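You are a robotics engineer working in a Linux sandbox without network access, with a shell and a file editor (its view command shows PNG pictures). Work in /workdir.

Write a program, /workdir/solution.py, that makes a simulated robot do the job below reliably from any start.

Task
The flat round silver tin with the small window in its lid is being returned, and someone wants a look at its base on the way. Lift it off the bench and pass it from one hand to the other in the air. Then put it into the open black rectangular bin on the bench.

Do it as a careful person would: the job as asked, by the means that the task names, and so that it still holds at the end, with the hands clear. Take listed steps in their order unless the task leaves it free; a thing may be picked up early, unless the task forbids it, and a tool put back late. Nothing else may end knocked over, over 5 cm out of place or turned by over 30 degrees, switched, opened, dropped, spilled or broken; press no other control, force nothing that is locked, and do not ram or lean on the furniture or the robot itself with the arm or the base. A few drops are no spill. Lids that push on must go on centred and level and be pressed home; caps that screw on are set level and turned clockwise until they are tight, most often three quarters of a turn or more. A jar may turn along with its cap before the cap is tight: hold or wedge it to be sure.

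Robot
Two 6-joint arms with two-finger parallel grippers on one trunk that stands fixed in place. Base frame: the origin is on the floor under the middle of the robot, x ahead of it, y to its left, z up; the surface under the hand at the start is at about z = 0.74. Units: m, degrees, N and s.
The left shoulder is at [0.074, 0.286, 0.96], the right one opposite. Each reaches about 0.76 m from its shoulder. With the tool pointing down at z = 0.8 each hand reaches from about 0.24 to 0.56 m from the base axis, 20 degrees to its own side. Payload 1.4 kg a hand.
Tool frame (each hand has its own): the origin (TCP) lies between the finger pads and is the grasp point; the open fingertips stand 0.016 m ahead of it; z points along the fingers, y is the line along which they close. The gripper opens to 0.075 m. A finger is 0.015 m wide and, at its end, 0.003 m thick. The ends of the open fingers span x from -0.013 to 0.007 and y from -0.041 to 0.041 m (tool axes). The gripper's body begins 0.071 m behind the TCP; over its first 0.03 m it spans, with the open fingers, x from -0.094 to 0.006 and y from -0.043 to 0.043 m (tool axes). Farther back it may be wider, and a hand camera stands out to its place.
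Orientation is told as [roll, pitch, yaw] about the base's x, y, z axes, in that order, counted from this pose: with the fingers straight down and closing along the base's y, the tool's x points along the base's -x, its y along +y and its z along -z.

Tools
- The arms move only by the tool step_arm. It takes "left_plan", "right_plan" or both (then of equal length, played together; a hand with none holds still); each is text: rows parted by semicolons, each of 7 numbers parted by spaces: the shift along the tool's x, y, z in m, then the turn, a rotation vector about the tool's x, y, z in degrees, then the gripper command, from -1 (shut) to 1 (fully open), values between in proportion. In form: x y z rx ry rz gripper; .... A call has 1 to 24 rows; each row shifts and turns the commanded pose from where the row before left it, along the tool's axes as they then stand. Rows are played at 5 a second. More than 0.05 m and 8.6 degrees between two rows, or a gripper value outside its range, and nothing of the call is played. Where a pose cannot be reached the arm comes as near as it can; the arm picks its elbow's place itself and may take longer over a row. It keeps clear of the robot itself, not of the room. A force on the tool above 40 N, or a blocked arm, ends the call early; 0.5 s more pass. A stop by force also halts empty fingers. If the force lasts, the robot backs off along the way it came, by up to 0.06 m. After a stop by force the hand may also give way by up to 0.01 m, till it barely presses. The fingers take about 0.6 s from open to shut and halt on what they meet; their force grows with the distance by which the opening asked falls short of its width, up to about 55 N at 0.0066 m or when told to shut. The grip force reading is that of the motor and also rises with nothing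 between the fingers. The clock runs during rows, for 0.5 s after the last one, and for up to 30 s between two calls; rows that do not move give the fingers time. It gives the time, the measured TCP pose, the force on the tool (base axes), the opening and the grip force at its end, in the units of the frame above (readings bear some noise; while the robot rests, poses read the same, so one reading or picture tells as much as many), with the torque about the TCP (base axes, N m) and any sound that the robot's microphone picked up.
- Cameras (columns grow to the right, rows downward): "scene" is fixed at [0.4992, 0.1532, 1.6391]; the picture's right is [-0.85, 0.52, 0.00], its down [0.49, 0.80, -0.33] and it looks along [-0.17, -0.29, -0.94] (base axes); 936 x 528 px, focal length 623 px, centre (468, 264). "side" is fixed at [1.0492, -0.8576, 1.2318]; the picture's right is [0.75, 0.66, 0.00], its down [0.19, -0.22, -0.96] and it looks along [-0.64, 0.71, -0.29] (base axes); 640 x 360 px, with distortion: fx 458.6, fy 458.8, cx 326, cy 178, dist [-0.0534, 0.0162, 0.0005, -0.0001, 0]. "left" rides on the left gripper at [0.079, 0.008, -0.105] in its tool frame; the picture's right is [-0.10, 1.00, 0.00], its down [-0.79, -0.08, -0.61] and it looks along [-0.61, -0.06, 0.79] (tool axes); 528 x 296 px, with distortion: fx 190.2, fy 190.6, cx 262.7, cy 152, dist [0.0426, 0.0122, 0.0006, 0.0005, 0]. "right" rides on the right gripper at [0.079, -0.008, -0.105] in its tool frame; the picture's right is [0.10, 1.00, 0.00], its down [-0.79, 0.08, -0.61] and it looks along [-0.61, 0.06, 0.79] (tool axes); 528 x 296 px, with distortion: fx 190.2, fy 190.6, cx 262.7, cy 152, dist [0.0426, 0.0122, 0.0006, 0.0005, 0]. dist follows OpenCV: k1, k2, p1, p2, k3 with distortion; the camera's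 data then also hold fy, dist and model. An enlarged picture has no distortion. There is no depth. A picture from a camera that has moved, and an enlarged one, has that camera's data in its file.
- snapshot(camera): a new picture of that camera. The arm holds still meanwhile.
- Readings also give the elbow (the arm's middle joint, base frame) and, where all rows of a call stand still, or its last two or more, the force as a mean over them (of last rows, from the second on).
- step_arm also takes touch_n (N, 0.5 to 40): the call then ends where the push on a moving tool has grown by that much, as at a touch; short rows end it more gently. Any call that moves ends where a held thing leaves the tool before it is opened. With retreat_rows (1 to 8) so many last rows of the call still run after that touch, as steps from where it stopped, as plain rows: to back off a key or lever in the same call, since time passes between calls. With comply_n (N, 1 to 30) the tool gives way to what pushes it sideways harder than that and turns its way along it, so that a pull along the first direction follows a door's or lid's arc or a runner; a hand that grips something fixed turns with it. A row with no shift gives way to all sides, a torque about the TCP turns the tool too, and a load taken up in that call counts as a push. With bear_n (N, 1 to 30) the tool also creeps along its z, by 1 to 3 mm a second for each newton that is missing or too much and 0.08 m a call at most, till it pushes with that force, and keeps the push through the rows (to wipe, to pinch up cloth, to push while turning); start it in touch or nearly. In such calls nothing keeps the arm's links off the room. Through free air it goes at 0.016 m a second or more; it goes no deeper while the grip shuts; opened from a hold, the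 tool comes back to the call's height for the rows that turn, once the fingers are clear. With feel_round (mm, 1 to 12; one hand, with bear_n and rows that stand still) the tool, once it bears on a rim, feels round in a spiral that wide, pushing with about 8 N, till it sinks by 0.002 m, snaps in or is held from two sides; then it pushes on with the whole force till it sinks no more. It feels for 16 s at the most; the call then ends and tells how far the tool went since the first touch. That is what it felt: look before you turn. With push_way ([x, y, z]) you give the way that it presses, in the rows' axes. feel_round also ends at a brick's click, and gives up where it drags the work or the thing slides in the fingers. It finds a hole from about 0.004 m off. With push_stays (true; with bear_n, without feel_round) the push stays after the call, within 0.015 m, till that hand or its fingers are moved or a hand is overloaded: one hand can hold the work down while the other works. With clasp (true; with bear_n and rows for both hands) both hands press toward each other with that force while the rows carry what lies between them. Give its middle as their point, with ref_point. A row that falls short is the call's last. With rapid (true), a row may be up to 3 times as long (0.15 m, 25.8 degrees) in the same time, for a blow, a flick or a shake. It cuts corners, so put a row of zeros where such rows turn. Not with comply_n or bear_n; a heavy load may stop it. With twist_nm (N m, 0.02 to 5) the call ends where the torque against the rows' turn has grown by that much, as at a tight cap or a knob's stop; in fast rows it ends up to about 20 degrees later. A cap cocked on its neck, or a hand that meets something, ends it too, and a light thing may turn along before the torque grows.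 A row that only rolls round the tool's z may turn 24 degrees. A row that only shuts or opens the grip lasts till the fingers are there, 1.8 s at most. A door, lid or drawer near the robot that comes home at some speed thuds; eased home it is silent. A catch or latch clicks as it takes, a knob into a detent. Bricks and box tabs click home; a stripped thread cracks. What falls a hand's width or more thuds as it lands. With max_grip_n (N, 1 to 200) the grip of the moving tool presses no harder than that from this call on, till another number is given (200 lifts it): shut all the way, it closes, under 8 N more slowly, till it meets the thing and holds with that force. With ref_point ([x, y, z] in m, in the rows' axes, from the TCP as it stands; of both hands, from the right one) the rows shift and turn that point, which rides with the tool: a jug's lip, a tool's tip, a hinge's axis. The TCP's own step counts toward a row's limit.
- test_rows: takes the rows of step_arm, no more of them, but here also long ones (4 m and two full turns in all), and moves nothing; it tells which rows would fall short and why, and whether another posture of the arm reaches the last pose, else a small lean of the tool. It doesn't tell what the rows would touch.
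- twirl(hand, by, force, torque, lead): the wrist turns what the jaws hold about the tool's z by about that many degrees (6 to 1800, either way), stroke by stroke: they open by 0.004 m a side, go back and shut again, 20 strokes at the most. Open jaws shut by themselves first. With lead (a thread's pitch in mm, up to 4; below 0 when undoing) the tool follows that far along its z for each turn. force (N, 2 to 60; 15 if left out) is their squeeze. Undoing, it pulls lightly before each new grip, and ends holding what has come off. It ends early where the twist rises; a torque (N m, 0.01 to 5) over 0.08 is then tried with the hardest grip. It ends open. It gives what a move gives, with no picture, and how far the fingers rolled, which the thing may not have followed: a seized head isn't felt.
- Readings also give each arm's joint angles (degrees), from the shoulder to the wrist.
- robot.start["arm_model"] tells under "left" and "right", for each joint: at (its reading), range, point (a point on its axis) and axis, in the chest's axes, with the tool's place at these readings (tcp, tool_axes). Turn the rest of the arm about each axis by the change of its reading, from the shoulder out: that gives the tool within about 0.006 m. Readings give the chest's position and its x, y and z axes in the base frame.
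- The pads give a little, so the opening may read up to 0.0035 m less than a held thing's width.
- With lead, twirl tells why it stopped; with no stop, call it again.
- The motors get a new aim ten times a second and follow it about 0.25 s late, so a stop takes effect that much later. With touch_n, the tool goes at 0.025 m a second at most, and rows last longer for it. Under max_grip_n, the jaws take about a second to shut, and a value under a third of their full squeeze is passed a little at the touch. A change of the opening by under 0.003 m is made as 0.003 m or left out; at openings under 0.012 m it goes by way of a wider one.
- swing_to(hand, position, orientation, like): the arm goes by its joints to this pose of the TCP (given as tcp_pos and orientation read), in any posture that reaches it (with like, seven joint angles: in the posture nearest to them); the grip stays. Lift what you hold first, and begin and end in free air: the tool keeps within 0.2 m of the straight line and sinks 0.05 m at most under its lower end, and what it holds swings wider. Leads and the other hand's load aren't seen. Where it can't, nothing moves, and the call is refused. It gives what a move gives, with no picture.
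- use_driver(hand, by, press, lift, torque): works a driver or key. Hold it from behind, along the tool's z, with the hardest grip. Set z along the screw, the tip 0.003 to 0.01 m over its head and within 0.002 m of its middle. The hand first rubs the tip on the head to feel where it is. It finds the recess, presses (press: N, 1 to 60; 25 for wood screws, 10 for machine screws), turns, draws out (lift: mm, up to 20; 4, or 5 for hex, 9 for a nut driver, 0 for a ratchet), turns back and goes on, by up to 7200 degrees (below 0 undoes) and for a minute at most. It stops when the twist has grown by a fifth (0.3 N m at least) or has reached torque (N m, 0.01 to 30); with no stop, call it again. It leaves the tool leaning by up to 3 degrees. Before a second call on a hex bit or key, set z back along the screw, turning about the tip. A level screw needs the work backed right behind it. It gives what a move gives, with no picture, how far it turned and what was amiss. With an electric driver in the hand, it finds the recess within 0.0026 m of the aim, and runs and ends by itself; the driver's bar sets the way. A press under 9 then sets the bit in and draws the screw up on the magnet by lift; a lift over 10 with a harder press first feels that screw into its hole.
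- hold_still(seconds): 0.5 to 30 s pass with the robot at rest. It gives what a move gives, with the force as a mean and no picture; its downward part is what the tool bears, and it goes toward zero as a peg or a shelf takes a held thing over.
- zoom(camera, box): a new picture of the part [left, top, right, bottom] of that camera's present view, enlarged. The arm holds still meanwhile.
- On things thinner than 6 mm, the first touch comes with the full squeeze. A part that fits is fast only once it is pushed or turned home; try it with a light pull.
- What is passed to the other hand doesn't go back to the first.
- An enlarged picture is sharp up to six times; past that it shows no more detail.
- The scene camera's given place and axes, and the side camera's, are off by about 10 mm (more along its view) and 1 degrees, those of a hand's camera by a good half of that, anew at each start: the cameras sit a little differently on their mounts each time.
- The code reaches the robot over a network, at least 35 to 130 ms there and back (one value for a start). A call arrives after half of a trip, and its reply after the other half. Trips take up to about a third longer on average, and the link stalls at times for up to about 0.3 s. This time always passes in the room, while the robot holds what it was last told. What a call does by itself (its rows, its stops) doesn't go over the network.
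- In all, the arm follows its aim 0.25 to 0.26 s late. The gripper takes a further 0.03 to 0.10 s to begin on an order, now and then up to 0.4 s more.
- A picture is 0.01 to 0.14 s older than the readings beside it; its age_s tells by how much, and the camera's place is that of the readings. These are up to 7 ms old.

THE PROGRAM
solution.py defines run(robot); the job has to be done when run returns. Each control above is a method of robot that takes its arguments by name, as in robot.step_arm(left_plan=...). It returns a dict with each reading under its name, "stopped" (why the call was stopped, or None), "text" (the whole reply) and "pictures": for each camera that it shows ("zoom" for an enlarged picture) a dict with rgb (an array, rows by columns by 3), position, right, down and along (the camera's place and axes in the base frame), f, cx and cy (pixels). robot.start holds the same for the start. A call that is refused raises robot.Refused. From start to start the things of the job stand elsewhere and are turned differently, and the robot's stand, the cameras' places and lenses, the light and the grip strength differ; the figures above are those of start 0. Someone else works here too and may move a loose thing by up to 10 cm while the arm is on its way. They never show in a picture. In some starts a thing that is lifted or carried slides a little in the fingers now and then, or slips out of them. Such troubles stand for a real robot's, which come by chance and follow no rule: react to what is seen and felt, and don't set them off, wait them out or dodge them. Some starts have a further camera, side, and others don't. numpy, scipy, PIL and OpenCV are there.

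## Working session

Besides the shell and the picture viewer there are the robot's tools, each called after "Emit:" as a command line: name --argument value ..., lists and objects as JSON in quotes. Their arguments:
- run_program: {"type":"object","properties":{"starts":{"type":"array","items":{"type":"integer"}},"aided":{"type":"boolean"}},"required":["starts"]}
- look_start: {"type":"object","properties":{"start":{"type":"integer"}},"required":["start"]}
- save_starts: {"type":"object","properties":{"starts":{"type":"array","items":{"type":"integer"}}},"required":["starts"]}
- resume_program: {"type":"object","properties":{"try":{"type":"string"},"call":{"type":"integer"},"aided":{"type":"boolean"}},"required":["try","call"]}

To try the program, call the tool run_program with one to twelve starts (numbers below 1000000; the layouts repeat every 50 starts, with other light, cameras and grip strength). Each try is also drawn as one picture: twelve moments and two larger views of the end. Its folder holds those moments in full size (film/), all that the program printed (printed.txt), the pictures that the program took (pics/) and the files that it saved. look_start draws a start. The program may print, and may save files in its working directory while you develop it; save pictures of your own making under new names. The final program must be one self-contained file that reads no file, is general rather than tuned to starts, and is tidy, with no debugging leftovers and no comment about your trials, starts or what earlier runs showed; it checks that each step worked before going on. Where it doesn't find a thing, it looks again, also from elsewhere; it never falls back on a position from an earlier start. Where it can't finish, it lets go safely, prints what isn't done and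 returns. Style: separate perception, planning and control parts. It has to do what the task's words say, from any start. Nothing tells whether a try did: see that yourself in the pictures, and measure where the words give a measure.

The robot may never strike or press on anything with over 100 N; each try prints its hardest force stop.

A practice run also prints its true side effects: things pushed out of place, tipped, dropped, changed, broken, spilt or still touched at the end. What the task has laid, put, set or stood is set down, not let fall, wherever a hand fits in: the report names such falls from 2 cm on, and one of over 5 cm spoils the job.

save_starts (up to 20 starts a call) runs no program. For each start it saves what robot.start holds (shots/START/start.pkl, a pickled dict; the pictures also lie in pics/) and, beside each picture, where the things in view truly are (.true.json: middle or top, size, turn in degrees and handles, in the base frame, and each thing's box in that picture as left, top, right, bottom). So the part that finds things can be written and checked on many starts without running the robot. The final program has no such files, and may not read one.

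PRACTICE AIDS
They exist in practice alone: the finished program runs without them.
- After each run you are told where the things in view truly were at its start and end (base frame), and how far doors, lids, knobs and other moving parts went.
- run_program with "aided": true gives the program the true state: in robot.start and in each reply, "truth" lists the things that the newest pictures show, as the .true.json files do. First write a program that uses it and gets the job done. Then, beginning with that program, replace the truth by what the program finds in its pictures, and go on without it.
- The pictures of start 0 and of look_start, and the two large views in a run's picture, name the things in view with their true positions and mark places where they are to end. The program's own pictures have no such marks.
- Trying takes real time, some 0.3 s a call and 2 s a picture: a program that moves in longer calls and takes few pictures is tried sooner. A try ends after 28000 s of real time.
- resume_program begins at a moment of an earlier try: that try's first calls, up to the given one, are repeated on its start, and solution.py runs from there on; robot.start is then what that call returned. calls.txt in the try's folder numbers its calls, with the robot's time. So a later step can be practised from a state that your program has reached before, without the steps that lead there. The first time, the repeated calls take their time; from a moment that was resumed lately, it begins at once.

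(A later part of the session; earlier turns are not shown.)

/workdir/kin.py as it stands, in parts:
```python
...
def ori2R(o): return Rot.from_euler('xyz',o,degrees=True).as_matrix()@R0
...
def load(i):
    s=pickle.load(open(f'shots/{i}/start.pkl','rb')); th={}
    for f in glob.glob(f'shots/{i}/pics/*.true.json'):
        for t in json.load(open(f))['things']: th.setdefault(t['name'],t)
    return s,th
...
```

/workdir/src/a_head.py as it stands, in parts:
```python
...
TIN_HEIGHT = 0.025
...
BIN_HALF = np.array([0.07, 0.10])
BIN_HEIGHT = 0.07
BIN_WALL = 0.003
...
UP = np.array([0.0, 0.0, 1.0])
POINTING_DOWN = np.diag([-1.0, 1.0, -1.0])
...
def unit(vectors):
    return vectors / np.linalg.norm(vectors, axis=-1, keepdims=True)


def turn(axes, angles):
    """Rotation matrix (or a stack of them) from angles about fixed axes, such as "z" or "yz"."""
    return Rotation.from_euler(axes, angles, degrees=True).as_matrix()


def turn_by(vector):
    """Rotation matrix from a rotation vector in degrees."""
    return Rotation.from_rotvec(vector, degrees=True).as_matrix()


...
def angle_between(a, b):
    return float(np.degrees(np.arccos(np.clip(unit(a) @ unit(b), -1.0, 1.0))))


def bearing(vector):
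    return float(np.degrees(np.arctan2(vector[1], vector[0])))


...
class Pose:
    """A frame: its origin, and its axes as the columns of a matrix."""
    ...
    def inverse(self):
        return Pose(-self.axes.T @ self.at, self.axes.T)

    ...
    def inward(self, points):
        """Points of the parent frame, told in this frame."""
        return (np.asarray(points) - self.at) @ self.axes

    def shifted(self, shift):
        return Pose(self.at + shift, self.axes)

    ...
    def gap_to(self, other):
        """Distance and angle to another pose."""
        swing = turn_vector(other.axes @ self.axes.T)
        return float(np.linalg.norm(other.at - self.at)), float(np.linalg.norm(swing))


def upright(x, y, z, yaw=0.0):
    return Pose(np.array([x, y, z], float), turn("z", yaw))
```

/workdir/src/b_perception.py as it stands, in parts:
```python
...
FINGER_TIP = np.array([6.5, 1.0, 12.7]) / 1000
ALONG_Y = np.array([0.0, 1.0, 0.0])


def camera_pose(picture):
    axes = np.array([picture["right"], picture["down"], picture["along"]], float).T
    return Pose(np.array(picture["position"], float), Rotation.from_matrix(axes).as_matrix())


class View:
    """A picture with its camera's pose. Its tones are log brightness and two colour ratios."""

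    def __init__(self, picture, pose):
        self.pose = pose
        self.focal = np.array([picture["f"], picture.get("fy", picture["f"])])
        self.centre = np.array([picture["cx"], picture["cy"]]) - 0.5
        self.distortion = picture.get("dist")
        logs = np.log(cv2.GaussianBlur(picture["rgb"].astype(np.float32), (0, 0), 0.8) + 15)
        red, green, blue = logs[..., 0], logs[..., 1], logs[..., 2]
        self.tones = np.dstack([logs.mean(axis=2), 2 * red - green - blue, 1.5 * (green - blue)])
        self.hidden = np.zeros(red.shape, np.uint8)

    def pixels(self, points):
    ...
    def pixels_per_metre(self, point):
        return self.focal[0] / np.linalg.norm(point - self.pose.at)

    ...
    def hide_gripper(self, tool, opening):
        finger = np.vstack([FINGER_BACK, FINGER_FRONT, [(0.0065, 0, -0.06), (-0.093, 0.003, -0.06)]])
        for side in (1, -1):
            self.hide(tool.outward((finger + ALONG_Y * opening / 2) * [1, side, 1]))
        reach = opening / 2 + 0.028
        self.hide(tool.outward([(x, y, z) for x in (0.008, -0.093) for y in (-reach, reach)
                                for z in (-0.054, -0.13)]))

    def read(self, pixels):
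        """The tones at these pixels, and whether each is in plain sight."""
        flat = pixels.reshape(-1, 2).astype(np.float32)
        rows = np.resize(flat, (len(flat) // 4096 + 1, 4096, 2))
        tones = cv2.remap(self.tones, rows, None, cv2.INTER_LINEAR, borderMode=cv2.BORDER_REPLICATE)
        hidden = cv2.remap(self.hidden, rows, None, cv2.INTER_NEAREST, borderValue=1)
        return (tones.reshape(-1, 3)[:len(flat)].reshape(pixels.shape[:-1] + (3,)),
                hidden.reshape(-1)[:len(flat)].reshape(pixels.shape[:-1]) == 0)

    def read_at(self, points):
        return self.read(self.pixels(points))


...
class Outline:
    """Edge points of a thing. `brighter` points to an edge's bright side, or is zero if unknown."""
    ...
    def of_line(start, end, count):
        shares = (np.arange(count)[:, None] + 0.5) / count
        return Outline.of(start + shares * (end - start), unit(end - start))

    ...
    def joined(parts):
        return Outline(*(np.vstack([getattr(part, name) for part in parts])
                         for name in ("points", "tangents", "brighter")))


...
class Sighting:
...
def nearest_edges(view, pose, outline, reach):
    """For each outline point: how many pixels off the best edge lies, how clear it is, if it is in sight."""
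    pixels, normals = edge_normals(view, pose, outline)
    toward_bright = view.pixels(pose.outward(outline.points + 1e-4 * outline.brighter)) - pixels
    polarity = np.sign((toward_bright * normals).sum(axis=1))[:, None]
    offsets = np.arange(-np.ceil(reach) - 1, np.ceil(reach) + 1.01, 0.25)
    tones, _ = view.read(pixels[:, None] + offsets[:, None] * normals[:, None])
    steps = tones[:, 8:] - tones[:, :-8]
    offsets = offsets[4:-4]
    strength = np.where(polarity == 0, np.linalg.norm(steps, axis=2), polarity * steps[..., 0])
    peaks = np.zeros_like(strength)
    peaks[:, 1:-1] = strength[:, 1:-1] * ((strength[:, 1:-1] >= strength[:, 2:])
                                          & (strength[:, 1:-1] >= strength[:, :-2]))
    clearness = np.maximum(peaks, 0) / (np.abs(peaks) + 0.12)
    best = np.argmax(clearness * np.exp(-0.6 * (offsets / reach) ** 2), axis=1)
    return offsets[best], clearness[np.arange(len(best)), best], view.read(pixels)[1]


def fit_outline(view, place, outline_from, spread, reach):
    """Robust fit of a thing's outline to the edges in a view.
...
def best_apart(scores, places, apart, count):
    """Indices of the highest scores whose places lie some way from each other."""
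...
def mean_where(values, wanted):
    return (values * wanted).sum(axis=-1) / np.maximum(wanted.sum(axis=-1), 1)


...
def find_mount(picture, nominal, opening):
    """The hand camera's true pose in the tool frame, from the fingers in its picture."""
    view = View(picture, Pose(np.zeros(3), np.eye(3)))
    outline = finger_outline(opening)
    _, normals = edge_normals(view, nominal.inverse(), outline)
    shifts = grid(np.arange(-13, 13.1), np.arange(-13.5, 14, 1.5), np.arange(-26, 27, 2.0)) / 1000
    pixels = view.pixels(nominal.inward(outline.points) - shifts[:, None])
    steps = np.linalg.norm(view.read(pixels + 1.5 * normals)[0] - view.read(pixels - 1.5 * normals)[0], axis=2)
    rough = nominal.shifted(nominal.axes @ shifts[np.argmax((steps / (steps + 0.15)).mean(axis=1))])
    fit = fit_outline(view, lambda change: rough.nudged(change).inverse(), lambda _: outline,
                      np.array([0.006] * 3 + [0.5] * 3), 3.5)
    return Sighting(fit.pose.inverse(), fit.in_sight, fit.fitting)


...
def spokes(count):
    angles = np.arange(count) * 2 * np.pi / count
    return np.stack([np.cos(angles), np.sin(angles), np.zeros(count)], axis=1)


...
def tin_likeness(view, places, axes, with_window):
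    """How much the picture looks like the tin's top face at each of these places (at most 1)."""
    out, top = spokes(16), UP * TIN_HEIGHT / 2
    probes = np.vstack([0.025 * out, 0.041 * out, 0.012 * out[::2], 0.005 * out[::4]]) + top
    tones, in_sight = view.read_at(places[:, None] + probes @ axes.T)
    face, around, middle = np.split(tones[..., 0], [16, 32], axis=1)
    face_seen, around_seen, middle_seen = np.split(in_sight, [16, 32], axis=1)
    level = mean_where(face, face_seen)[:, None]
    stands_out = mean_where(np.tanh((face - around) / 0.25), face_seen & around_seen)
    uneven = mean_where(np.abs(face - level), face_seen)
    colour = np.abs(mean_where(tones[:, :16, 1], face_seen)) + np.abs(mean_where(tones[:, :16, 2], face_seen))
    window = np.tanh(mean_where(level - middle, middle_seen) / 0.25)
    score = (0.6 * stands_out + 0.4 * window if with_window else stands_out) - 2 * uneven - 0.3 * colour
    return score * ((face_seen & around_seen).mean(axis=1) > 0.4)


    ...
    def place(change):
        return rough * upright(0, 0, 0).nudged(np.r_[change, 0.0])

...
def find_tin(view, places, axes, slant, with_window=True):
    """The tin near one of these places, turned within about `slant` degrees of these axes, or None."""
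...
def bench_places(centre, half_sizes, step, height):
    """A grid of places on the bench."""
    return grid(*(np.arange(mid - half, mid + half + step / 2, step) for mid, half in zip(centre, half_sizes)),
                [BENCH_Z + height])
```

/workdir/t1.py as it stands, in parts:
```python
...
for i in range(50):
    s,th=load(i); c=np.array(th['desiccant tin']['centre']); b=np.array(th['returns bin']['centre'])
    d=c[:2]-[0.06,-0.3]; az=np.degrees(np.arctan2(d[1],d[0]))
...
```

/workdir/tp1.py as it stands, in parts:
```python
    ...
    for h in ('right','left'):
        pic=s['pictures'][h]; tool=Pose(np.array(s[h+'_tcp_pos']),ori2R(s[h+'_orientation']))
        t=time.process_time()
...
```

```bash
cd /workdir; cat > src/c_planning.py <<'E'


# ======================================================================================
# Planning
# ======================================================================================

class Kinematics:
    """One arm: a turning base, three pitch joints in one plane, a sideways wrist and a roll."""

    MOVING = [0, 1, 3, 4, 5, 6]

    def __init__(self, start, side):
        model = start["arm_model"][side]
        chest = Pose(np.array(start["chest position"]), np.array(start["chest axes"]).T)
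        self.home = np.array(model["at"])[self.MOVING]
        self.limits = np.array(model["range"])[self.MOVING]
        self.pivots = chest.outward(np.array(model["point"])[self.MOVING])
        self.axes = unit(np.array(model["axis"])[self.MOVING] @ chest.axes.T)
        tool_axes = Rotation.from_matrix(np.array(model["tool_axes"]).T).as_matrix()
        self.tool = chest * Pose(np.array(model["tcp"]), tool_axes)
        wrist = self.pivots[5] + self.axes[5] * ((self.pivots[4] - self.pivots[5]) @ self.axes[5])
        self.wrist_in_tool = self.tool.inward(wrist)
        self.base = self.pivots[0] * [1, 1, 0]
        self.shoulder = np.array([np.linalg.norm((self.pivots[1] - self.base)[:2]), self.pivots[1][2]])
        self.links = np.linalg.norm(np.diff([*self.pivots[1:4], wrist], axis=0), axis=1)
        outward = np.cross(self.axes[1], UP)
        self.signs = np.sign([self.axes[0] @ UP, 1, 1, 1,
                              np.cross(self.axes[4], self.tool.axes[:, 2]) @ self.axes[1],
                              self.axes[5] @ self.tool.axes[:, 2]])
        self.zero = self.home - self.signs * self._angles(self.tool.at, self.tool.axes)[0]

    def _angles(self, at, axes):
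        """Geometric joint angles for tool poses, and the reach that is left over."""
        upper, fore, last = self.links
        wrist = at + axes @ self.wrist_in_tool - self.base
        outward = unit(wrist * [1, 1, 0])
        across = np.cross(UP, outward)
        x, z = axes[..., 0], axes[..., 2]
        pitch = np.arctan2((z * outward).sum(-1), z[..., 2])
        pitch = np.where(pitch < -np.pi / 4, pitch + 2 * np.pi, pitch)
        out = (wrist * outward).sum(-1) - last * np.sin(pitch) - self.shoulder[0]
        rise = wrist[..., 2] - last * np.cos(pitch) - self.shoulder[1]
        span = np.hypot(out, rise)
        elbow = np.arccos(np.clip((span ** 2 - upper ** 2 - fore ** 2) / (2 * upper * fore), -1, 1))
        shoulder = np.arctan2(out, rise) - np.arctan2(fore * np.sin(elbow), upper + fore * np.cos(elbow))
        unrolled = np.cos(pitch)[..., None] * outward - np.sin(pitch)[..., None] * UP
        angles = [np.arctan2(outward[..., 1], outward[..., 0]), shoulder, elbow, pitch - shoulder - elbow,
                  np.arcsin(np.clip((z * across).sum(-1), -1, 1)),
                  np.arctan2((x * np.cross(z, unrolled)).sum(-1), (x * unrolled).sum(-1))]
        return np.degrees(np.stack(angles, axis=-1)), upper + fore - span

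    def joints(self, pose):
        return self.zero + self.signs * self._angles(pose.at, pose.axes)[0]

    def slack(self, at, axes):
        """How far tool poses lie inside the arm's range, in metres; a joint's degree counts 3 mm."""
        angles, reach = self._angles(at, axes)
        joints = self.zero + self.signs * angles
        inside = np.minimum(joints - self.limits[:, 0], self.limits[:, 1] - joints).min(axis=-1)
        return np.minimum(reach, 0.003 * (inside - 1))

    def pose(self, joints):
        pose = self.tool
        for pivot, axis, change in reversed(list(zip(self.pivots, self.axes, joints - self.home))):
            rotation = turn_by(axis * change)
            pose = Pose(pivot - rotation @ pivot, rotation) * pose
        return pose
E
cat > tk.py <<'E'
exec(open('src/a_head.py').read()+open('src/c_planning.py').read())
from kin import load,ori2R
np.set_printoptions(precision=3,suppress=True,linewidth=160)
rng=np.random.default_rng(0)
for i in (0,13,34):
  s,_=load(i)
  for h in ('left','right'):
    K=Kinematics(s,h); e=[]
    for _ in range(500):
        q=rng.uniform([-60,0,25,-70,20,-110],[60,80,140,80,160,110])
        if q[1:4].sum()>260: continue
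        P=K.pose(q)
        if np.linalg.norm((P.outward(K.wrist_in_tool)-K.base)[:2])<0.15: continue
        e.append(K.pose(K.joints(P)).gap_to(P))
    print(h,K.zero,K.signs,K.links,K.wrist_in_tool,K.shoulder,np.percentile(e,[50,100],axis=0).ravel())
E
python3 tk.py
```

```text
left [ -0.01    0.002  13.764 -13.76   90.005   0.002] [-1.  1.  1.  1.  1. -1.] [0.264 0.252 0.074] [-0.044 -0.    -0.166] [0.02 0.96] [0.    0.004 0.    0.01 ]
right [  0.015  -0.027  13.793 -13.77   89.997  -0.   ] [ 1.  1.  1.  1. -1.  1.] [0.264 0.252 0.074] [-0.044 -0.    -0.166] [0.02 0.96] [0.    0.002 0.    0.003]
left [ -0.008   0.004  13.757 -13.762  90.005  -0.006] [-1.  1.  1.  1.  1. -1.] [0.264 0.252 0.074] [-0.044  0.    -0.166] [0.02 0.96] [0.    0.004 0.    0.008]
right [  0.014   0.002  13.757 -13.758  90.005  -0.008] [ 1.  1.  1.  1. -1.  1.] [0.264 0.252 0.074] [-0.044 -0.    -0.166] [0.02 0.96] [0.    0.003 0.    0.007]
left [ -0.022   0.005  13.746 -13.754  90.     -0.006] [-1.  1.  1.  1.  1. -1.] [0.264 0.252 0.074] [-0.044  0.    -0.166] [0.02 0.96] [0.    0.009 0.    0.013]
right [  0.001  -0.005  13.765 -13.755  90.003  -0.009] [ 1.  1.  1.  1. -1.  1.] [0.264 0.252 0.074] [-0.044 -0.    -0.166] [0.02 0.96] [0.    0.01  0.    0.019]
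```

```bash
cd /workdir; sed -i '/outward = np.cross(self.axes\[1\], UP)/d' src/c_planning.py; cat >> src/c_planning.py <<'E'


# ---- Shapes ---------------------------------------------------------------------------

# Slices of a finger, in mm: z, how far its wedge reaches along -x, and its thickness.
FINGER_SLICES = [(16, -6, 3), (6, -14, 5), (-4, -23, 7), (-14, -32, 10), (-24, -41, 14),
                 (-34, -51, 19), (-44, -64, 24), (-54, -93, 28), (-63, -93, 28)]
LOWEST_FINGER_CORNER = np.array([0.0065, 0.0, 0.016])


def hand_points(opening):
    """Points on the surface of a hand, with its wrist and camera, in the tool frame."""
    half = 500 * opening
    points = [(x, side * y, z) for z, far, thick in FINGER_SLICES for side in (1, -1)
              for y in (half, half + thick) for x in np.linspace(far, 7, int((7 - far) / 12) + 2)]
    points += [(x, y, z) for z in (-63, -73, -83) for x in np.linspace(-94, 7, 9) for y in np.linspace(-43, 43, 7)
               if x in (-94, 7) or abs(y) == 43]
    points += [(30 * x - 44, 30 * y, z) for x, y, _ in spokes(10) for z in range(-95, -190, -15)]
    points += [(-94, y, -104) for y in (-18, 0, 18)]
    points += [(x, 0, -113) for x in range(-8, 80, 12)]
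    points += [(88 + x, y, z - 115) for x, z in ((14, 2), (2, -14), (-14, -2), (-2, 14)) for y in (-19, 0, 19)]
    return np.array(points) / 1000


def wall_distance(points):
    """Distance from points in the bin's frame (origin on the bench under its middle) to its walls."""
    beyond = np.abs(points[..., :2]) - (BIN_HALF - BIN_WALL / 2)
    sideways = np.linalg.norm(np.maximum(beyond, 0), axis=-1) - np.minimum(beyond.max(axis=-1), 0)
    return np.hypot(sideways, np.maximum(points[..., 2] - BIN_HEIGHT, 0)) - BIN_WALL / 2


def rim_grip(tilt):
    """The tool in the tin's frame, gripping across it from above and leaning back by `tilt`."""
    axes = turn("y", -tilt) @ POINTING_DOWN
    return Pose(UP * (0.005 - TIN_HEIGHT / 2) - axes @ LOWEST_FINGER_CORNER, axes)


def face_grip(heading, hand_up):
    """The tool in the tin's frame, gripping lid and base; its y points up or down as `hand_up` is 1 or -1."""
    ahead = turn("z", heading)[:, 0]
    axes = np.stack([np.cross(hand_up * UP, ahead), hand_up * UP, ahead], axis=1)
    return Pose(axes @ [0.003, 0.0, -0.017], axes)
E
cat > th.py <<'E'
exec(open('src/a_head.py').read()+open('src/b_perception.py').read()+open('src/c_planning.py').read())
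from kin import load,ori2R
from scipy.spatial import cKDTree
np.set_printoptions(precision=0,suppress=True,linewidth=200)
s,_=load(0); KR=Kinematics(s,'right'); KL=Kinematics(s,'left')
def gap(a,b): return cKDTree(a).query(b)[0].min()*1e3
for up in (1,-1):
  for hd in (150,165,180,195,210):
    g=face_grip(hd,up)
    print('up',up,'heading',hd,'cam side Y',np.sign(g.axes[1,0]),np.array([gap(rim_grip(a).outward(hand_points(0.066)),g.outward(hand_points(0.075))) for a in (15,20,25,30,40,55)]), 'release',np.array([gap(rim_grip(a).outward(hand_points(0.075)),g.outward(hand_points(0.025))) for a in (15,20,25,30,40,55)]))
for up,hd in ((1,165),(1,195),(-1,165),(-1,195),(1,180),(-1,180)):
  res=[]
  for x in (0.40,0.44,0.48):
   for y in (-0.08,-0.04,0,0.04):
    for z in (0.92,0.96,1.0):
     for phi in range(60,150,10):
      for pitch in (0,-15,-30):
        T=Pose(np.array([x,y,z]),turn('yz',[pitch,phi])); g=T*face_grip(hd,up); look=g.shifted(-0.09*g.axes[:,2]+0.08*T.axes[:,2])
        sl=[KR.slack((T*rim_grip(a)).at-b*(T*rim_grip(a)).axes[:,2],(T*rim_grip(a)).axes) for a in (25,55) for b in (0,0.08)]+[KL.slack(p.at,p.axes) for p in (g,look)]
        res.append((min(sl),x,y,z,phi,pitch,KR.joints(T*rim_grip(30)),KL.joints(g)))
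  res.sort(key=lambda r:-r[0]); print(up,hd)
  for p in (0,-15,-30):
    for r in [r for r in res if r[5]==p][:2]: print('  %.3f'%r[0],*r[1:])
E
python3 th.py
```

```text
up 1 heading 150 cam side Y -1.0 [ 4.  4.  6.  9. 14. 20.] release [10. 12. 14. 15. 18. 21.]
up 1 heading 165 cam side Y -1.0 [11. 14. 15. 17. 20. 23.] release [19. 21. 22. 23. 24. 26.]
up 1 heading 180 cam side Y -1.0 [ 6.  4.  6. 11. 17. 23.] release [12. 13. 15. 18. 21. 24.]
up 1 heading 195 cam side Y -1.0 [ 4.  5.  3.  5. 10. 19.] release [ 3.  2.  4.  7. 13. 17.]
up 1 heading 210 cam side Y -1.0 [ 1.  2.  3.  1.  4. 12.] release [2. 5. 4. 2. 4. 9.]
up -1 heading 150 cam side Y 1.0 [ 1.  2.  3.  1.  4. 12.] release [2. 5. 4. 2. 4. 9.]
up -1 heading 165 cam side Y 1.0 [ 4.  5.  3.  5. 10. 19.] release [ 3.  2.  4.  7. 13. 17.]
up -1 heading 180 cam side Y 1.0 [ 6.  4.  6. 11. 17. 23.] release [12. 13. 15. 18. 21. 24.]
up -1 heading 195 cam side Y 1.0 [11. 14. 15. 17. 20. 23.] release [19. 21. 22. 23. 24. 26.]
up -1 heading 210 cam side Y 1.0 [ 4.  4.  6.  9. 14. 20.] release [10. 12. 14. 15. 18. 21.]
1 165
  0.017 0.4 -0.08 0.92 100 0 [ 26.  24.  87.  60.  61. -71.] [ 32.  43. 128. -81.  27. -90.]
  0.007 0.4 -0.04 0.92 100 0 [ 31.  28.  82.  58.  62. -66.] [ 26.  41. 133. -85.  21. -90.]
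  -0.027 0.4 -0.08 0.92 100 -15 [ 20.  22.  94.  54.  46. -76.] [  32.   28.  124.  -32.   30. -112.]
  -0.029 0.4 0 0.92 110 -15 [ 30.  33.  77.  60.  46. -76.] [  24.   18.  141.  -40.   32. -111.]
  -0.087 0.4 0.04 0.92 110 -30 [ 30.  36.  80.  48.  31. -71.] [  20.    9.  130.    6.   36. -131.]
  -0.098 0.4 -0.04 0.92 100 -30 [ 20.  24.  99.  40.  32. -70.] [  29.   20.  116.   10.   36. -132.]
1 195
  0.030 0.4 -0.08 0.96 70 0 [ 28.  15.  92.  50.  71. -38.] [ 32.  34. 129. -73.  27. -90.]
  0.027 0.4 -0.08 0.96 80 0 [ 28.  17.  88.  55.  67. -48.] [ 35.  32. 135. -77.  40. -90.]
  0.040 0.4 -0.04 0.92 100 -15 [ 26.  24.  91.  49.  47. -69.] [  41.   21.  146.  -61.   67. -100.]
  0.037 0.4 0 0.92 100 -15 [ 31.  27.  87.  46.  49. -62.] [  35.   17.  152.  -62.   61. -102.]
  0.001 0.4 0 0.92 100 -30 [ 26.  25.  98.  32.  33. -61.] [  37.    6.  143.  -28.   68. -112.]
  0.001 0.4 0 0.96 100 -30 [ 26.  23.  92.  41.  33. -61.] [  37.   -1.  139.  -17.   68. -112.]
-1 165
  0.021 0.4 -0.08 0.92 100 0 [ 26.  24.  87.  60.  61. -71.] [ 27.  51. 107. -68.  22.  90.]
  0.006 0.4 -0.04 0.92 100 0 [ 31.  28.  82.  58.  62. -66.] [ 22.  49. 112. -71.  17.  90.]
  0.040 0.4 -0.04 0.92 100 -15 [ 26.  24.  91.  49.  47. -69.] [ 23.  37. 106. -12.  22.  55.]
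  0.036 0.4 -0.08 0.92 90 -15 [ 21.  17. 102.  42.  49. -62.] [27. 47. 85. 10. 19. 44.]
  0.009 0.4 0.04 0.92 100 -30 [ 30.  28.  95.  26.  36. -53.] [14. 34. 94. 39. 30. 23.]
  0.003 0.4 0.04 0.96 100 -30 [ 30.  26.  89.  35.  36. -53.] [14. 31. 89. 47. 30. 23.]
-1 195
  0.044 0.44 -0.08 0.92 80 0 [ 25.  26.  85.  51.  66. -51.] [ 26.  52. 106. -68.  31.  90.]
  0.039 0.4 -0.08 0.92 80 0 [ 28.  18.  96.  46.  67. -48.] [ 28.  47. 117. -74.  33.  90.]
  0.066 0.4 -0.04 0.92 80 -15 [ 28.  15. 106.  28.  56. -42.] [ 24.  31. 119. -32.  32.  62.]
  0.066 0.4 -0.04 0.96 80 -15 [ 28.  13.  99.  36.  56. -42.] [ 24.  25. 116. -24.  32.  62.]
  0.073 0.4 0.04 0.92 80 -30 [ 34.  18. 113.  -1.  51. -28.] [ 15.  21. 114.  10.  36.  32.]
  0.073 0.4 0.04 0.96 80 -30 [ 34.  15. 108.   8.  51. -28.] [ 15.  17. 109.  19.  36.  32.]
1 180
  0.024 0.44 -0.08 0.92 90 0 [ 24.  29.  80.  58.  63. -62.] [ 30.  45. 123. -78.  30. -90.]
  0.019 0.44 -0.04 0.92 90 0 [ 29.  33.  74.  57.  64. -57.] [ 25.  43. 127. -81.  25. -90.]
  0.015 0.4 -0.04 0.92 100 -15 [ 26.  24.  91.  49.  47. -69.] [  33.   21.  140.  -49.   45. -106.]
  0.015 0.4 -0.04 0.96 100 -15 [ 26.  23.  84.  58.  47. -69.] [  33.   13.  138.  -39.   45. -106.]
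  -0.031 0.4 0 0.92 100 -30 [ 26.  25.  98.  32.  33. -61.] [  29.    9.  134.  -10.   48. -122.]
  -0.031 0.4 0 0.96 100 -30 [ 26.  23.  92.  41.  33. -61.] [  29.    3.  129.   -0.   48. -122.]
-1 180
  0.038 0.4 -0.08 0.92 90 0 [ 27.  21.  92.  53.  64. -60.] [ 27.  49. 112. -71.  27.  90.]
  0.024 0.44 -0.08 0.92 90 0 [ 24.  29.  80.  58.  63. -62.] [ 25.  54. 101. -65.  25.  90.]
  0.053 0.4 -0.04 0.92 90 -15 [ 26.  19. 100.  37.  51. -55.] [ 23.  34. 112. -22.  27.  59.]
  0.053 0.4 -0.04 0.96 90 -15 [ 26.  17.  92.  46.  51. -55.] [ 23.  28. 110. -14.  27.  59.]
  0.046 0.4 0 0.92 80 -30 [ 29.  14. 117.   1.  47. -32.] [20. 37. 88. 38. 32. 20.]
  0.036 0.4 0.04 0.92 90 -30 [ 32.  22. 105.  10.  43. -39.] [ 15.  27. 104.  25.  33.  28.]
```

```bash
cd /workdir; python3 - <<'E'
p='src/b_perception.py'; s=open(p).read()
s=s.replace('''    """A picture with its camera's pose. Its tones are log brightness and two colour ratios."""
''','''    """A picture with its camera's pose."""
''')
s=s.replace('''        logs = np.log(cv2.GaussianBlur(picture["rgb"].astype(np.float32), (0, 0), 0.8) + 15)
        red, green, blue = logs[..., 0], logs[..., 1], logs[..., 2]
        self.tones = np.dstack([logs.mean(axis=2), 2 * red - green - blue, 1.5 * (green - blue)])
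        self.hidden = np.zeros(red.shape, np.uint8)
''','''        self.colours = cv2.GaussianBlur(picture["rgb"].astype(np.float32), (0, 0), 0.8) + 15
        self.hidden = np.zeros(self.colours.shape[:2], np.uint8)
''')
s=s.replace('''"""The tones at these pixels, and whether each is in plain sight."""''','''"""The colours at these pixels, and whether each is in plain sight."""''')
s=s.replace("tones = cv2.remap(self.tones,","colours = cv2.remap(self.colours,").replace("return (tones.reshape(-1, 3)","return (colours.reshape(-1, 3)")
s=s.replace('''    def read_at(self, points):
        return self.read(self.pixels(points))
''','''    def tones(self, pixels):
        """As `read`, but as log brightness, redness and yellowness, which the light changes little."""
        colours, in_sight = self.read(pixels)
        return np.log(colours) @ TONES, in_sight

    def tones_at(self, points):
        return self.tones(self.pixels(points))
''')
s=s.replace("ALONG_Y = np.array([0.0, 1.0, 0.0])\n","ALONG_Y = np.array([0.0, 1.0, 0.0])\nTONES = np.array([[1 / 3, 1 / 3, 1 / 3], [2, -1, -1], [0, 1.5, -1.5]], np.float32).T\n")
s=s.replace("view.read_at(","view.tones_at(")
s=s.replace("view.read(pixels + 1.5 * normals)[0] - view.read(pixels - 1.5 * normals)[0]","view.tones(pixels + 1.5 * normals)[0] - view.tones(pixels - 1.5 * normals)[0]")
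s=s.replace('''    tones, _ = view.read(pixels[:, None] + offsets[:, None] * normals[:, None])
    steps = tones[:, 8:] - tones[:, :-8]
    offsets = offsets[4:-4]
    strength = np.where(polarity == 0, np.linalg.norm(steps, axis=2), polarity * steps[..., 0])
''','''    colours, _ = view.read(pixels[:, None] + offsets[:, None] * normals[:, None])
    steps = (colours[:, 8:] - colours[:, :-8]) / colours.mean(axis=1, keepdims=True) @ TONES
    offsets = offsets[4:-4]
    strength = np.where(polarity == 0, np.linalg.norm(steps, axis=2), polarity * steps[..., 0])
''')
s+='''

# ---- The bin: its frame lies on the bench under its middle ----------------------------

BIN_CORNERS = np.c_[np.array([(1, -1), (1, 1), (-1, 1), (-1, -1)]) * BIN_HALF, np.zeros(4)]
BIN_SIDES = [(BIN_CORNERS[index], BIN_CORNERS[(index + 1) % 4], outward)
             for index, outward in enumerate(spokes(4))]


def bin_outline(camera):
    rim = UP * BIN_HEIGHT
    facing = [(camera - start) @ outward > 0.02 for start, _, outward in BIN_SIDES]
    parts = []
    for index, (start, end, _) in enumerate(BIN_SIDES):
        trim = 0.008 * unit(end - start)
        count = round(np.linalg.norm(end - start) / 0.01)
        parts.append(Outline.of_line(start + trim + rim, end - trim + rim, count))
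        if facing[index]:
            parts.append(Outline.of_line(start + trim, end - trim, count))
        if facing[index] != facing[index - 1]:
            parts.append(Outline.of_line(0.99 * start + 0.1 * rim, 0.99 * start + 0.9 * rim, 6))
    return Outline.joined(parts)


def bin_likeness(view, places, axes):
    """How much the picture looks like a dark, colourless box on redder or brighter ground at each place."""
    contrast, seen, inner_tones = [], [], []
    for start, end, outward in BIN_SIDES:
        side = np.linspace(start, end, 11)[1::2]
        facing = (view.pose.at - places - axes @ start) @ (axes @ outward) > 0
        inner, inner_seen = view.tones_at(places[:, None] + (side - 0.011 * outward + UP * BIN_HEIGHT) @ axes.T)
        outer, outer_seen = view.tones_at(places[:, None] + (side + 0.011 * outward) @ axes.T
                                          + ~facing[:, None, None] * BIN_HEIGHT * axes[:, 2])
        contrast.append(np.tanh((outer - inner) @ [0.7, 1.0, 0.0] / 0.3))
        seen.append(inner_seen & outer_seen)
        inner_tones.append(inner)
    contrast, seen, inner_tones = (np.concatenate(part, axis=1) for part in (contrast, seen, inner_tones))
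    redness = inner_tones[..., 1]
    uneven = mean_where(np.abs(redness - mean_where(redness, seen)[:, None]), seen)
    return (mean_where(contrast, seen) - 2 * uneven) * np.minimum(seen.mean(axis=1) / 0.7, 1)


def find_bin(view, places, slant):
    """The bin near one of these places, standing within about `slant` degrees of level, or None."""
    tones, in_sight = view.tones_at(places[:, None] + UP * BIN_HEIGHT + 0.04 * spokes(8))
    redness = tones[..., 1]
    plain = mean_where(np.abs(redness - mean_where(redness, in_sight)[:, None]), in_sight) < 0.08
    places = places[plain & in_sight.any(axis=1) & (mean_where(redness, in_sight) < 0.25)]
    if len(places) == 0:
        return None
    yaws = np.arange(0, 180, 7.5)
    scores = np.array([bin_likeness(view, places, turn("z", yaw)) for yaw in yaws])
    found = []
    for index in best_apart(scores.max(axis=0), places, 0.018, 5):
        rough = upright(*places[index], yaws[scores[:, index].argmax()])
        fit = fit_outline(view, rough.nudged, bin_outline, np.array([0.02, 0.02, 0.015, slant, slant, 5.0]),
                          0.014 * view.pixels_per_metre(rough.at))
        likeness = bin_likeness(view, fit.pose.at[None], fit.pose.axes)[0]
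        fit.likeness=likeness
        if fit.fitting > 0.5 and fit.in_sight > 0.4 and likeness > 0.4:
            found.append((likeness + fit.fitting, fit))
    return max(found, key=lambda pair: pair[0])[1] if found else None
'''
open(p,'w').write(s)
E
cat > tp2.py <<'E'
import time,sys
exec(open('src/a_head.py').read()+open('src/b_perception.py').read())
from kin import load,ori2R
np.set_printoptions(precision=0,suppress=True,linewidth=160)
Z=[]
for i in range(50):
    s,th=load(i); c=np.array(th['returns bin']['centre'])*[1,1,0]+[0,0,0.74]; yaw=th['returns bin']['yaw']; line='%2d'%i
    def rep(f): return '%s yaw %.0f tilt %.1f fit %.2f/%.2f like %.2f'%((f.pose.at-c)*1e3,(bearing(f.pose.axes[:,0])-yaw+90)%180-90,angle_between(f.pose.axes[:,2],UP),f.fitting,f.in_sight,f.likeness) if f else 'NONE'
    t=time.process_time()
    v=View(s['pictures']['scene'],camera_pose(s['pictures']['scene']))
    f=find_bin(v,bench_places((0.55,0.05),(0.3,0.45),0.008,0),1.0)
    line+=' scene '+rep(f)+' %.1fs'%(time.process_time()-t)
    g=find_tin(v,bench_places((0.55,0),(0.35,0.6),0.005,TIN_HEIGHT/2),np.eye(3),1.0); Z.append([g.pose.at[2]-0.7525,g.fitting,f.pose.at[2]-0.74 if f else 0])
    for h in ('left',):
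        pic=s['pictures'][h]; tool=Pose(np.array(s[h+'_tcp_pos']),ori2R(s[h+'_orientation']))
        m=find_mount(pic,tool.inverse()*camera_pose(pic),0.075)
        v=View(pic,tool*m.pose); v.hide_gripper(tool,0.075)
        f=find_bin(v,bench_places(c,(0.15,0.15),0.008,0),4.0)
        line+=' | m%.2f '%m.fitting+rep(f)
    print(line)
print(np.mean(Z,0)*1e3,np.std(Z,0)*1e3)
E
python3 tp2.py
```

```text
 0 scene [14. -7. -3.] yaw 0 tilt 0.7 fit 1.00/0.93 like 0.75 0.2s | m0.97 [-27.  -0.  15.] yaw -1 tilt 5.4 fit 0.87/0.53 like 0.60
 1 scene [28. -0.  6.] yaw -2 tilt 0.7 fit 0.96/1.00 like 0.87 0.1s | m0.96 [-30.  30.  -9.] yaw -1 tilt 4.2 fit 0.64/0.86 like 0.89
 2 scene [15. -8.  3.] yaw -1 tilt 0.6 fit 0.95/0.92 like 0.91 0.1s | m0.97 [ 8. -6.  0.] yaw -3 tilt 1.3 fit 0.97/0.89 like 0.89
 3 scene [ 19.  -8. -43.] yaw 0 tilt 0.4 fit 0.99/1.00 like 0.72 0.3s | m0.97 [-18.  49.   8.] yaw -84 tilt 1.7 fit 0.67/0.54 like 0.48
 4 scene [ -4.  24. -26.] yaw -0 tilt 1.3 fit 0.97/1.00 like 0.90 0.2s | m0.92 [  4. -15.  -9.] yaw 2 tilt 6.1 fit 0.90/0.83 like 0.81
 5 scene NONE 0.4s | m0.99 [-38. -27.   5.] yaw 0 tilt 3.0 fit 0.69/0.65 like 0.56
 6 scene [-15.   1.  -9.] yaw -1 tilt 1.4 fit 0.98/1.00 like 0.95 0.1s | m0.99 [10. -3. -4.] yaw 4 tilt 6.5 fit 0.81/0.82 like 0.71
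 7 scene [ -9. -18. -36.] yaw 1 tilt 1.9 fit 0.91/1.00 like 0.87 0.2s | m0.92 [ 17. -10.   9.] yaw 3 tilt 4.9 fit 0.99/0.74 like 0.53
 8 scene [ -9.   6. -16.] yaw 1 tilt 1.5 fit 1.00/1.00 like 0.90 0.1s | m0.99 [ 12. -12.  -2.] yaw -4 tilt 2.4 fit 0.99/0.74 like 0.70
 9 scene [  9.   1. -12.] yaw -0 tilt 0.5 fit 0.84/1.00 like 0.64 0.3s | m0.94 [10.  2. -2.] yaw 1 tilt 2.3 fit 0.99/0.88 like 0.62
10 scene [-21.   3. -13.] yaw 0 tilt 0.4 fit 0.99/1.00 like 0.87 0.2s | m0.99 [-10.  -2. -11.] yaw 3 tilt 4.7 fit 0.79/0.93 like 0.88
11 scene [  5.  -3. -31.] yaw -1 tilt 1.2 fit 0.83/1.00 like 0.93 0.2s | m0.99 [-3.  2. -2.] yaw 2 tilt 0.2 fit 0.98/0.90 like 0.78
12 scene [-9.  7. -9.] yaw 0 tilt 2.4 fit 0.93/1.00 like 0.86 0.3s | m1.00 [11. -5.  3.] yaw 1 tilt 2.6 fit 0.98/0.58 like 0.64
13 scene [ -3.  -6. -22.] yaw 1 tilt 0.5 fit 0.96/1.00 like 0.90 0.2s | m1.00 [  9. -35.  -1.] yaw -2 tilt 3.4 fit 1.00/0.73 like 0.52
14 scene [  1.   6. -32.] yaw 1 tilt 1.4 fit 0.91/1.00 like 0.91 0.2s | m0.92 [ -9. -10.  -7.] yaw 1 tilt 2.4 fit 0.95/0.85 like 0.81
15 scene [  7.  -8. -14.] yaw 2 tilt 0.9 fit 0.87/1.00 like 0.86 0.2s | m0.94 [-57. -17.  -6.] yaw -6 tilt 3.5 fit 0.76/0.86 like 0.64
16 scene [  9.  -3. -28.] yaw 0 tilt 1.0 fit 1.00/1.00 like 0.88 0.2s | m0.97 [ -2.  16. -15.] yaw 0 tilt 3.7 fit 1.00/0.65 like 0.68
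17 scene [24. 29.  3.] yaw -1 tilt 2.2 fit 0.97/1.00 like 0.87 0.2s | m0.97 [ 9. -8.  7.] yaw -3 tilt 10.2 fit 0.88/0.70 like 0.68
18 scene [ 5. -1. -9.] yaw -1 tilt 0.7 fit 0.99/1.00 like 0.59 0.3s | m0.99 [-17. -56.  -1.] yaw -7 tilt 3.4 fit 0.73/0.54 like 0.47
19 scene [-25.   4. -14.] yaw 0 tilt 1.3 fit 0.96/1.00 like 0.72 0.5s | m0.96 [ 1.  0. -7.] yaw 1 tilt 1.8 fit 0.94/1.00 like 0.81
20 scene [-10. -21. -32.] yaw 0 tilt 0.2 fit 0.94/1.00 like 0.93 0.4s | m0.96 [  7. -14.  -4.] yaw -2 tilt 2.3 fit 0.99/0.87 like 0.85
21 scene [-14.  -3. -15.] yaw -1 tilt 1.2 fit 0.99/1.00 like 0.91 0.3s | m0.95 [-13.   8.  -0.] yaw -2 tilt 7.8 fit 0.81/0.64 like 0.67
22 scene [ -2.  12. -24.] yaw 0 tilt 1.9 fit 0.96/1.00 like 0.95 0.3s | m0.97 [ 10. -15.   4.] yaw -2 tilt 3.3 fit 0.97/0.60 like 0.58
23 scene [-18.  -2.  -6.] yaw 1 tilt 0.5 fit 0.97/1.00 like 0.88 0.3s | m0.95 [15.  4. -1.] yaw 1 tilt 2.8 fit 0.93/0.81 like 0.84
24 scene [ 18. -12.  -5.] yaw -0 tilt 1.4 fit 0.88/1.00 like 0.89 0.3s | m0.97 [-34.  -5.   9.] yaw 33 tilt 2.4 fit 0.58/0.68 like 0.64
25 scene [  3.   3. -27.] yaw 0 tilt 0.0 fit 1.00/0.85 like 0.75 0.3s | m0.95 [ 15. -29.   9.] yaw -1 tilt 4.8 fit 0.84/0.68 like 0.74
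26 scene [ 3. -3. -6.] yaw -1 tilt 0.4 fit 0.97/1.00 like 0.88 0.2s | m1.00 [-1. -2. -7.] yaw -0 tilt 0.1 fit 0.84/0.82 like 0.78
27 scene [  8.  -5. -18.] yaw -1 tilt 2.5 fit 0.96/1.00 like 0.74 0.2s | m0.99 [ -5.  20. -10.] yaw 4 tilt 2.4 fit 0.79/0.90 like 0.71
28 scene [ -1. -18. -47.] yaw 1 tilt 1.9 fit 0.99/1.00 like 0.92 0.2s | m0.99 [-35.  -8.   8.] yaw -0 tilt 3.0 fit 0.74/0.76 like 0.84
29 scene [-10. -13. -14.] yaw 0 tilt 0.9 fit 1.00/1.00 like 0.78 0.2s | m0.99 [-1. -3.  0.] yaw -3 tilt 6.4 fit 0.61/0.86 like 0.89
30 scene [ 12.  14. -21.] yaw 0 tilt 0.4 fit 0.87/1.00 like 0.90 0.2s | m0.99 [ 12. -18.  -1.] yaw -3 tilt 4.0 fit 0.91/1.00 like 0.91
31 scene [-11.  -2. -25.] yaw 1 tilt 1.0 fit 0.97/1.00 like 0.94 0.2s | m0.99 [  9. -18.  -5.] yaw -1 tilt 0.8 fit 0.99/0.76 like 0.74
32 scene [ 27.   4. -14.] yaw 1 tilt 1.4 fit 0.77/1.00 like 0.70 0.3s | m1.00 [ -1. -16.  -6.] yaw -2 tilt 1.7 fit 0.97/0.80 like 0.61
33 scene [-21.  23. -27.] yaw -0 tilt 0.8 fit 0.95/1.00 like 0.86 0.3s | m0.99 [ -4. -10.  -5.] yaw -6 tilt 1.5 fit 0.71/0.81 like 0.90
34 scene [  1.  -6. -22.] yaw -0 tilt 0.4 fit 0.82/1.00 like 0.83 0.1s | m0.99 [-13. -11.  -9.] yaw 6 tilt 4.3 fit 0.71/0.84 like 0.91
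35 scene [-10.  -3. -24.] yaw -0 tilt 0.2 fit 0.60/1.00 like 0.61 0.2s | m0.96 [ 6.  3. -7.] yaw -1 tilt 2.0 fit 0.88/0.97 like 0.78
36 scene [-24.   8.   1.] yaw 1 tilt 0.7 fit 0.97/1.00 like 0.73 0.2s | m0.99 [-48.  12.   2.] yaw -87 tilt 2.1 fit 0.58/0.53 like 0.47
37 scene [-17.  12. -27.] yaw -1 tilt 1.0 fit 0.89/1.00 like 0.93 0.2s | m0.92 [-2. -7. -5.] yaw -2 tilt 0.7 fit 0.99/0.88 like 0.76
38 scene [-11.  20. -26.] yaw -0 tilt 0.3 fit 1.00/0.96 like 0.89 0.2s | m0.99 [-21.  18.   2.] yaw -5 tilt 6.3 fit 0.75/0.89 like 0.89
39 scene [ 18.  -9. -32.] yaw -1 tilt 0.8 fit 1.00/1.00 like 0.85 0.4s | m1.00 [-25.  19.  -2.] yaw 6 tilt 3.0 fit 0.77/0.53 like 0.56
40 scene [18.  4. -5.] yaw 0 tilt 0.1 fit 1.00/0.54 like 0.91 0.1s | m0.97 [  1. -39.   4.] yaw -2 tilt 4.4 fit 0.99/0.61 like 0.58
41 scene [  6. -21. -26.] yaw -0 tilt 0.4 fit 1.00/1.00 like 0.84 0.2s | m0.96 [-49.  13.  17.] yaw -2 tilt 1.9 fit 0.75/0.76 like 0.69
42 scene [ 11.  -6. -15.] yaw -1 tilt 0.7 fit 0.94/1.00 like 0.59 0.2s | m0.99 [  2.  16. -16.] yaw 2 tilt 1.2 fit 0.96/0.89 like 0.86
43 scene [  5. -10. -17.] yaw -1 tilt 0.0 fit 0.96/1.00 like 0.83 0.2s | m0.99 [-11.  -9.  -8.] yaw 3 tilt 2.9 fit 0.85/0.78 like 0.85
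44 scene [ 23. -33. -12.] yaw 1 tilt 0.9 fit 0.98/1.00 like 0.78 0.2s | m0.91 [ 1.  2. -1.] yaw 1 tilt 5.4 fit 0.81/0.78 like 0.79
45 scene [ 12. -18.   1.] yaw -1 tilt 0.9 fit 0.92/1.00 like 0.90 0.4s | m0.99 [ 2. -3.  1.] yaw 2 tilt 3.0 fit 1.00/0.53 like 0.48
46 scene [-13.   9.   0.] yaw 0 tilt 0.8 fit 0.97/1.00 like 0.94 0.3s | m0.97 [ 25. -16.  17.] yaw 2 tilt 6.0 fit 0.93/0.84 like 0.58
47 scene [ 25.  -8. -21.] yaw -1 tilt 0.1 fit 0.82/1.00 like 0.71 0.4s | m0.94 [-21.   6.   0.] yaw -1 tilt 5.4 fit 0.72/0.99 like 0.88
48 scene [ 9.  6. -5.] yaw -0 tilt 0.7 fit 0.92/1.00 like 0.85 0.3s | m0.96 [-36.  24. -11.] yaw 4 tilt 7.7 fit 0.68/0.85 like 0.79
49 scene [-26. -15. -20.] yaw -0 tilt 1.3 fit 0.99/1.00 like 0.89 0.2s | m0.96 [ -2. -42.   6.] yaw -1 tilt 5.0 fit 1.00/0.90 like 0.85
[ 10. 760. -17.] [12. 81. 12.]
```

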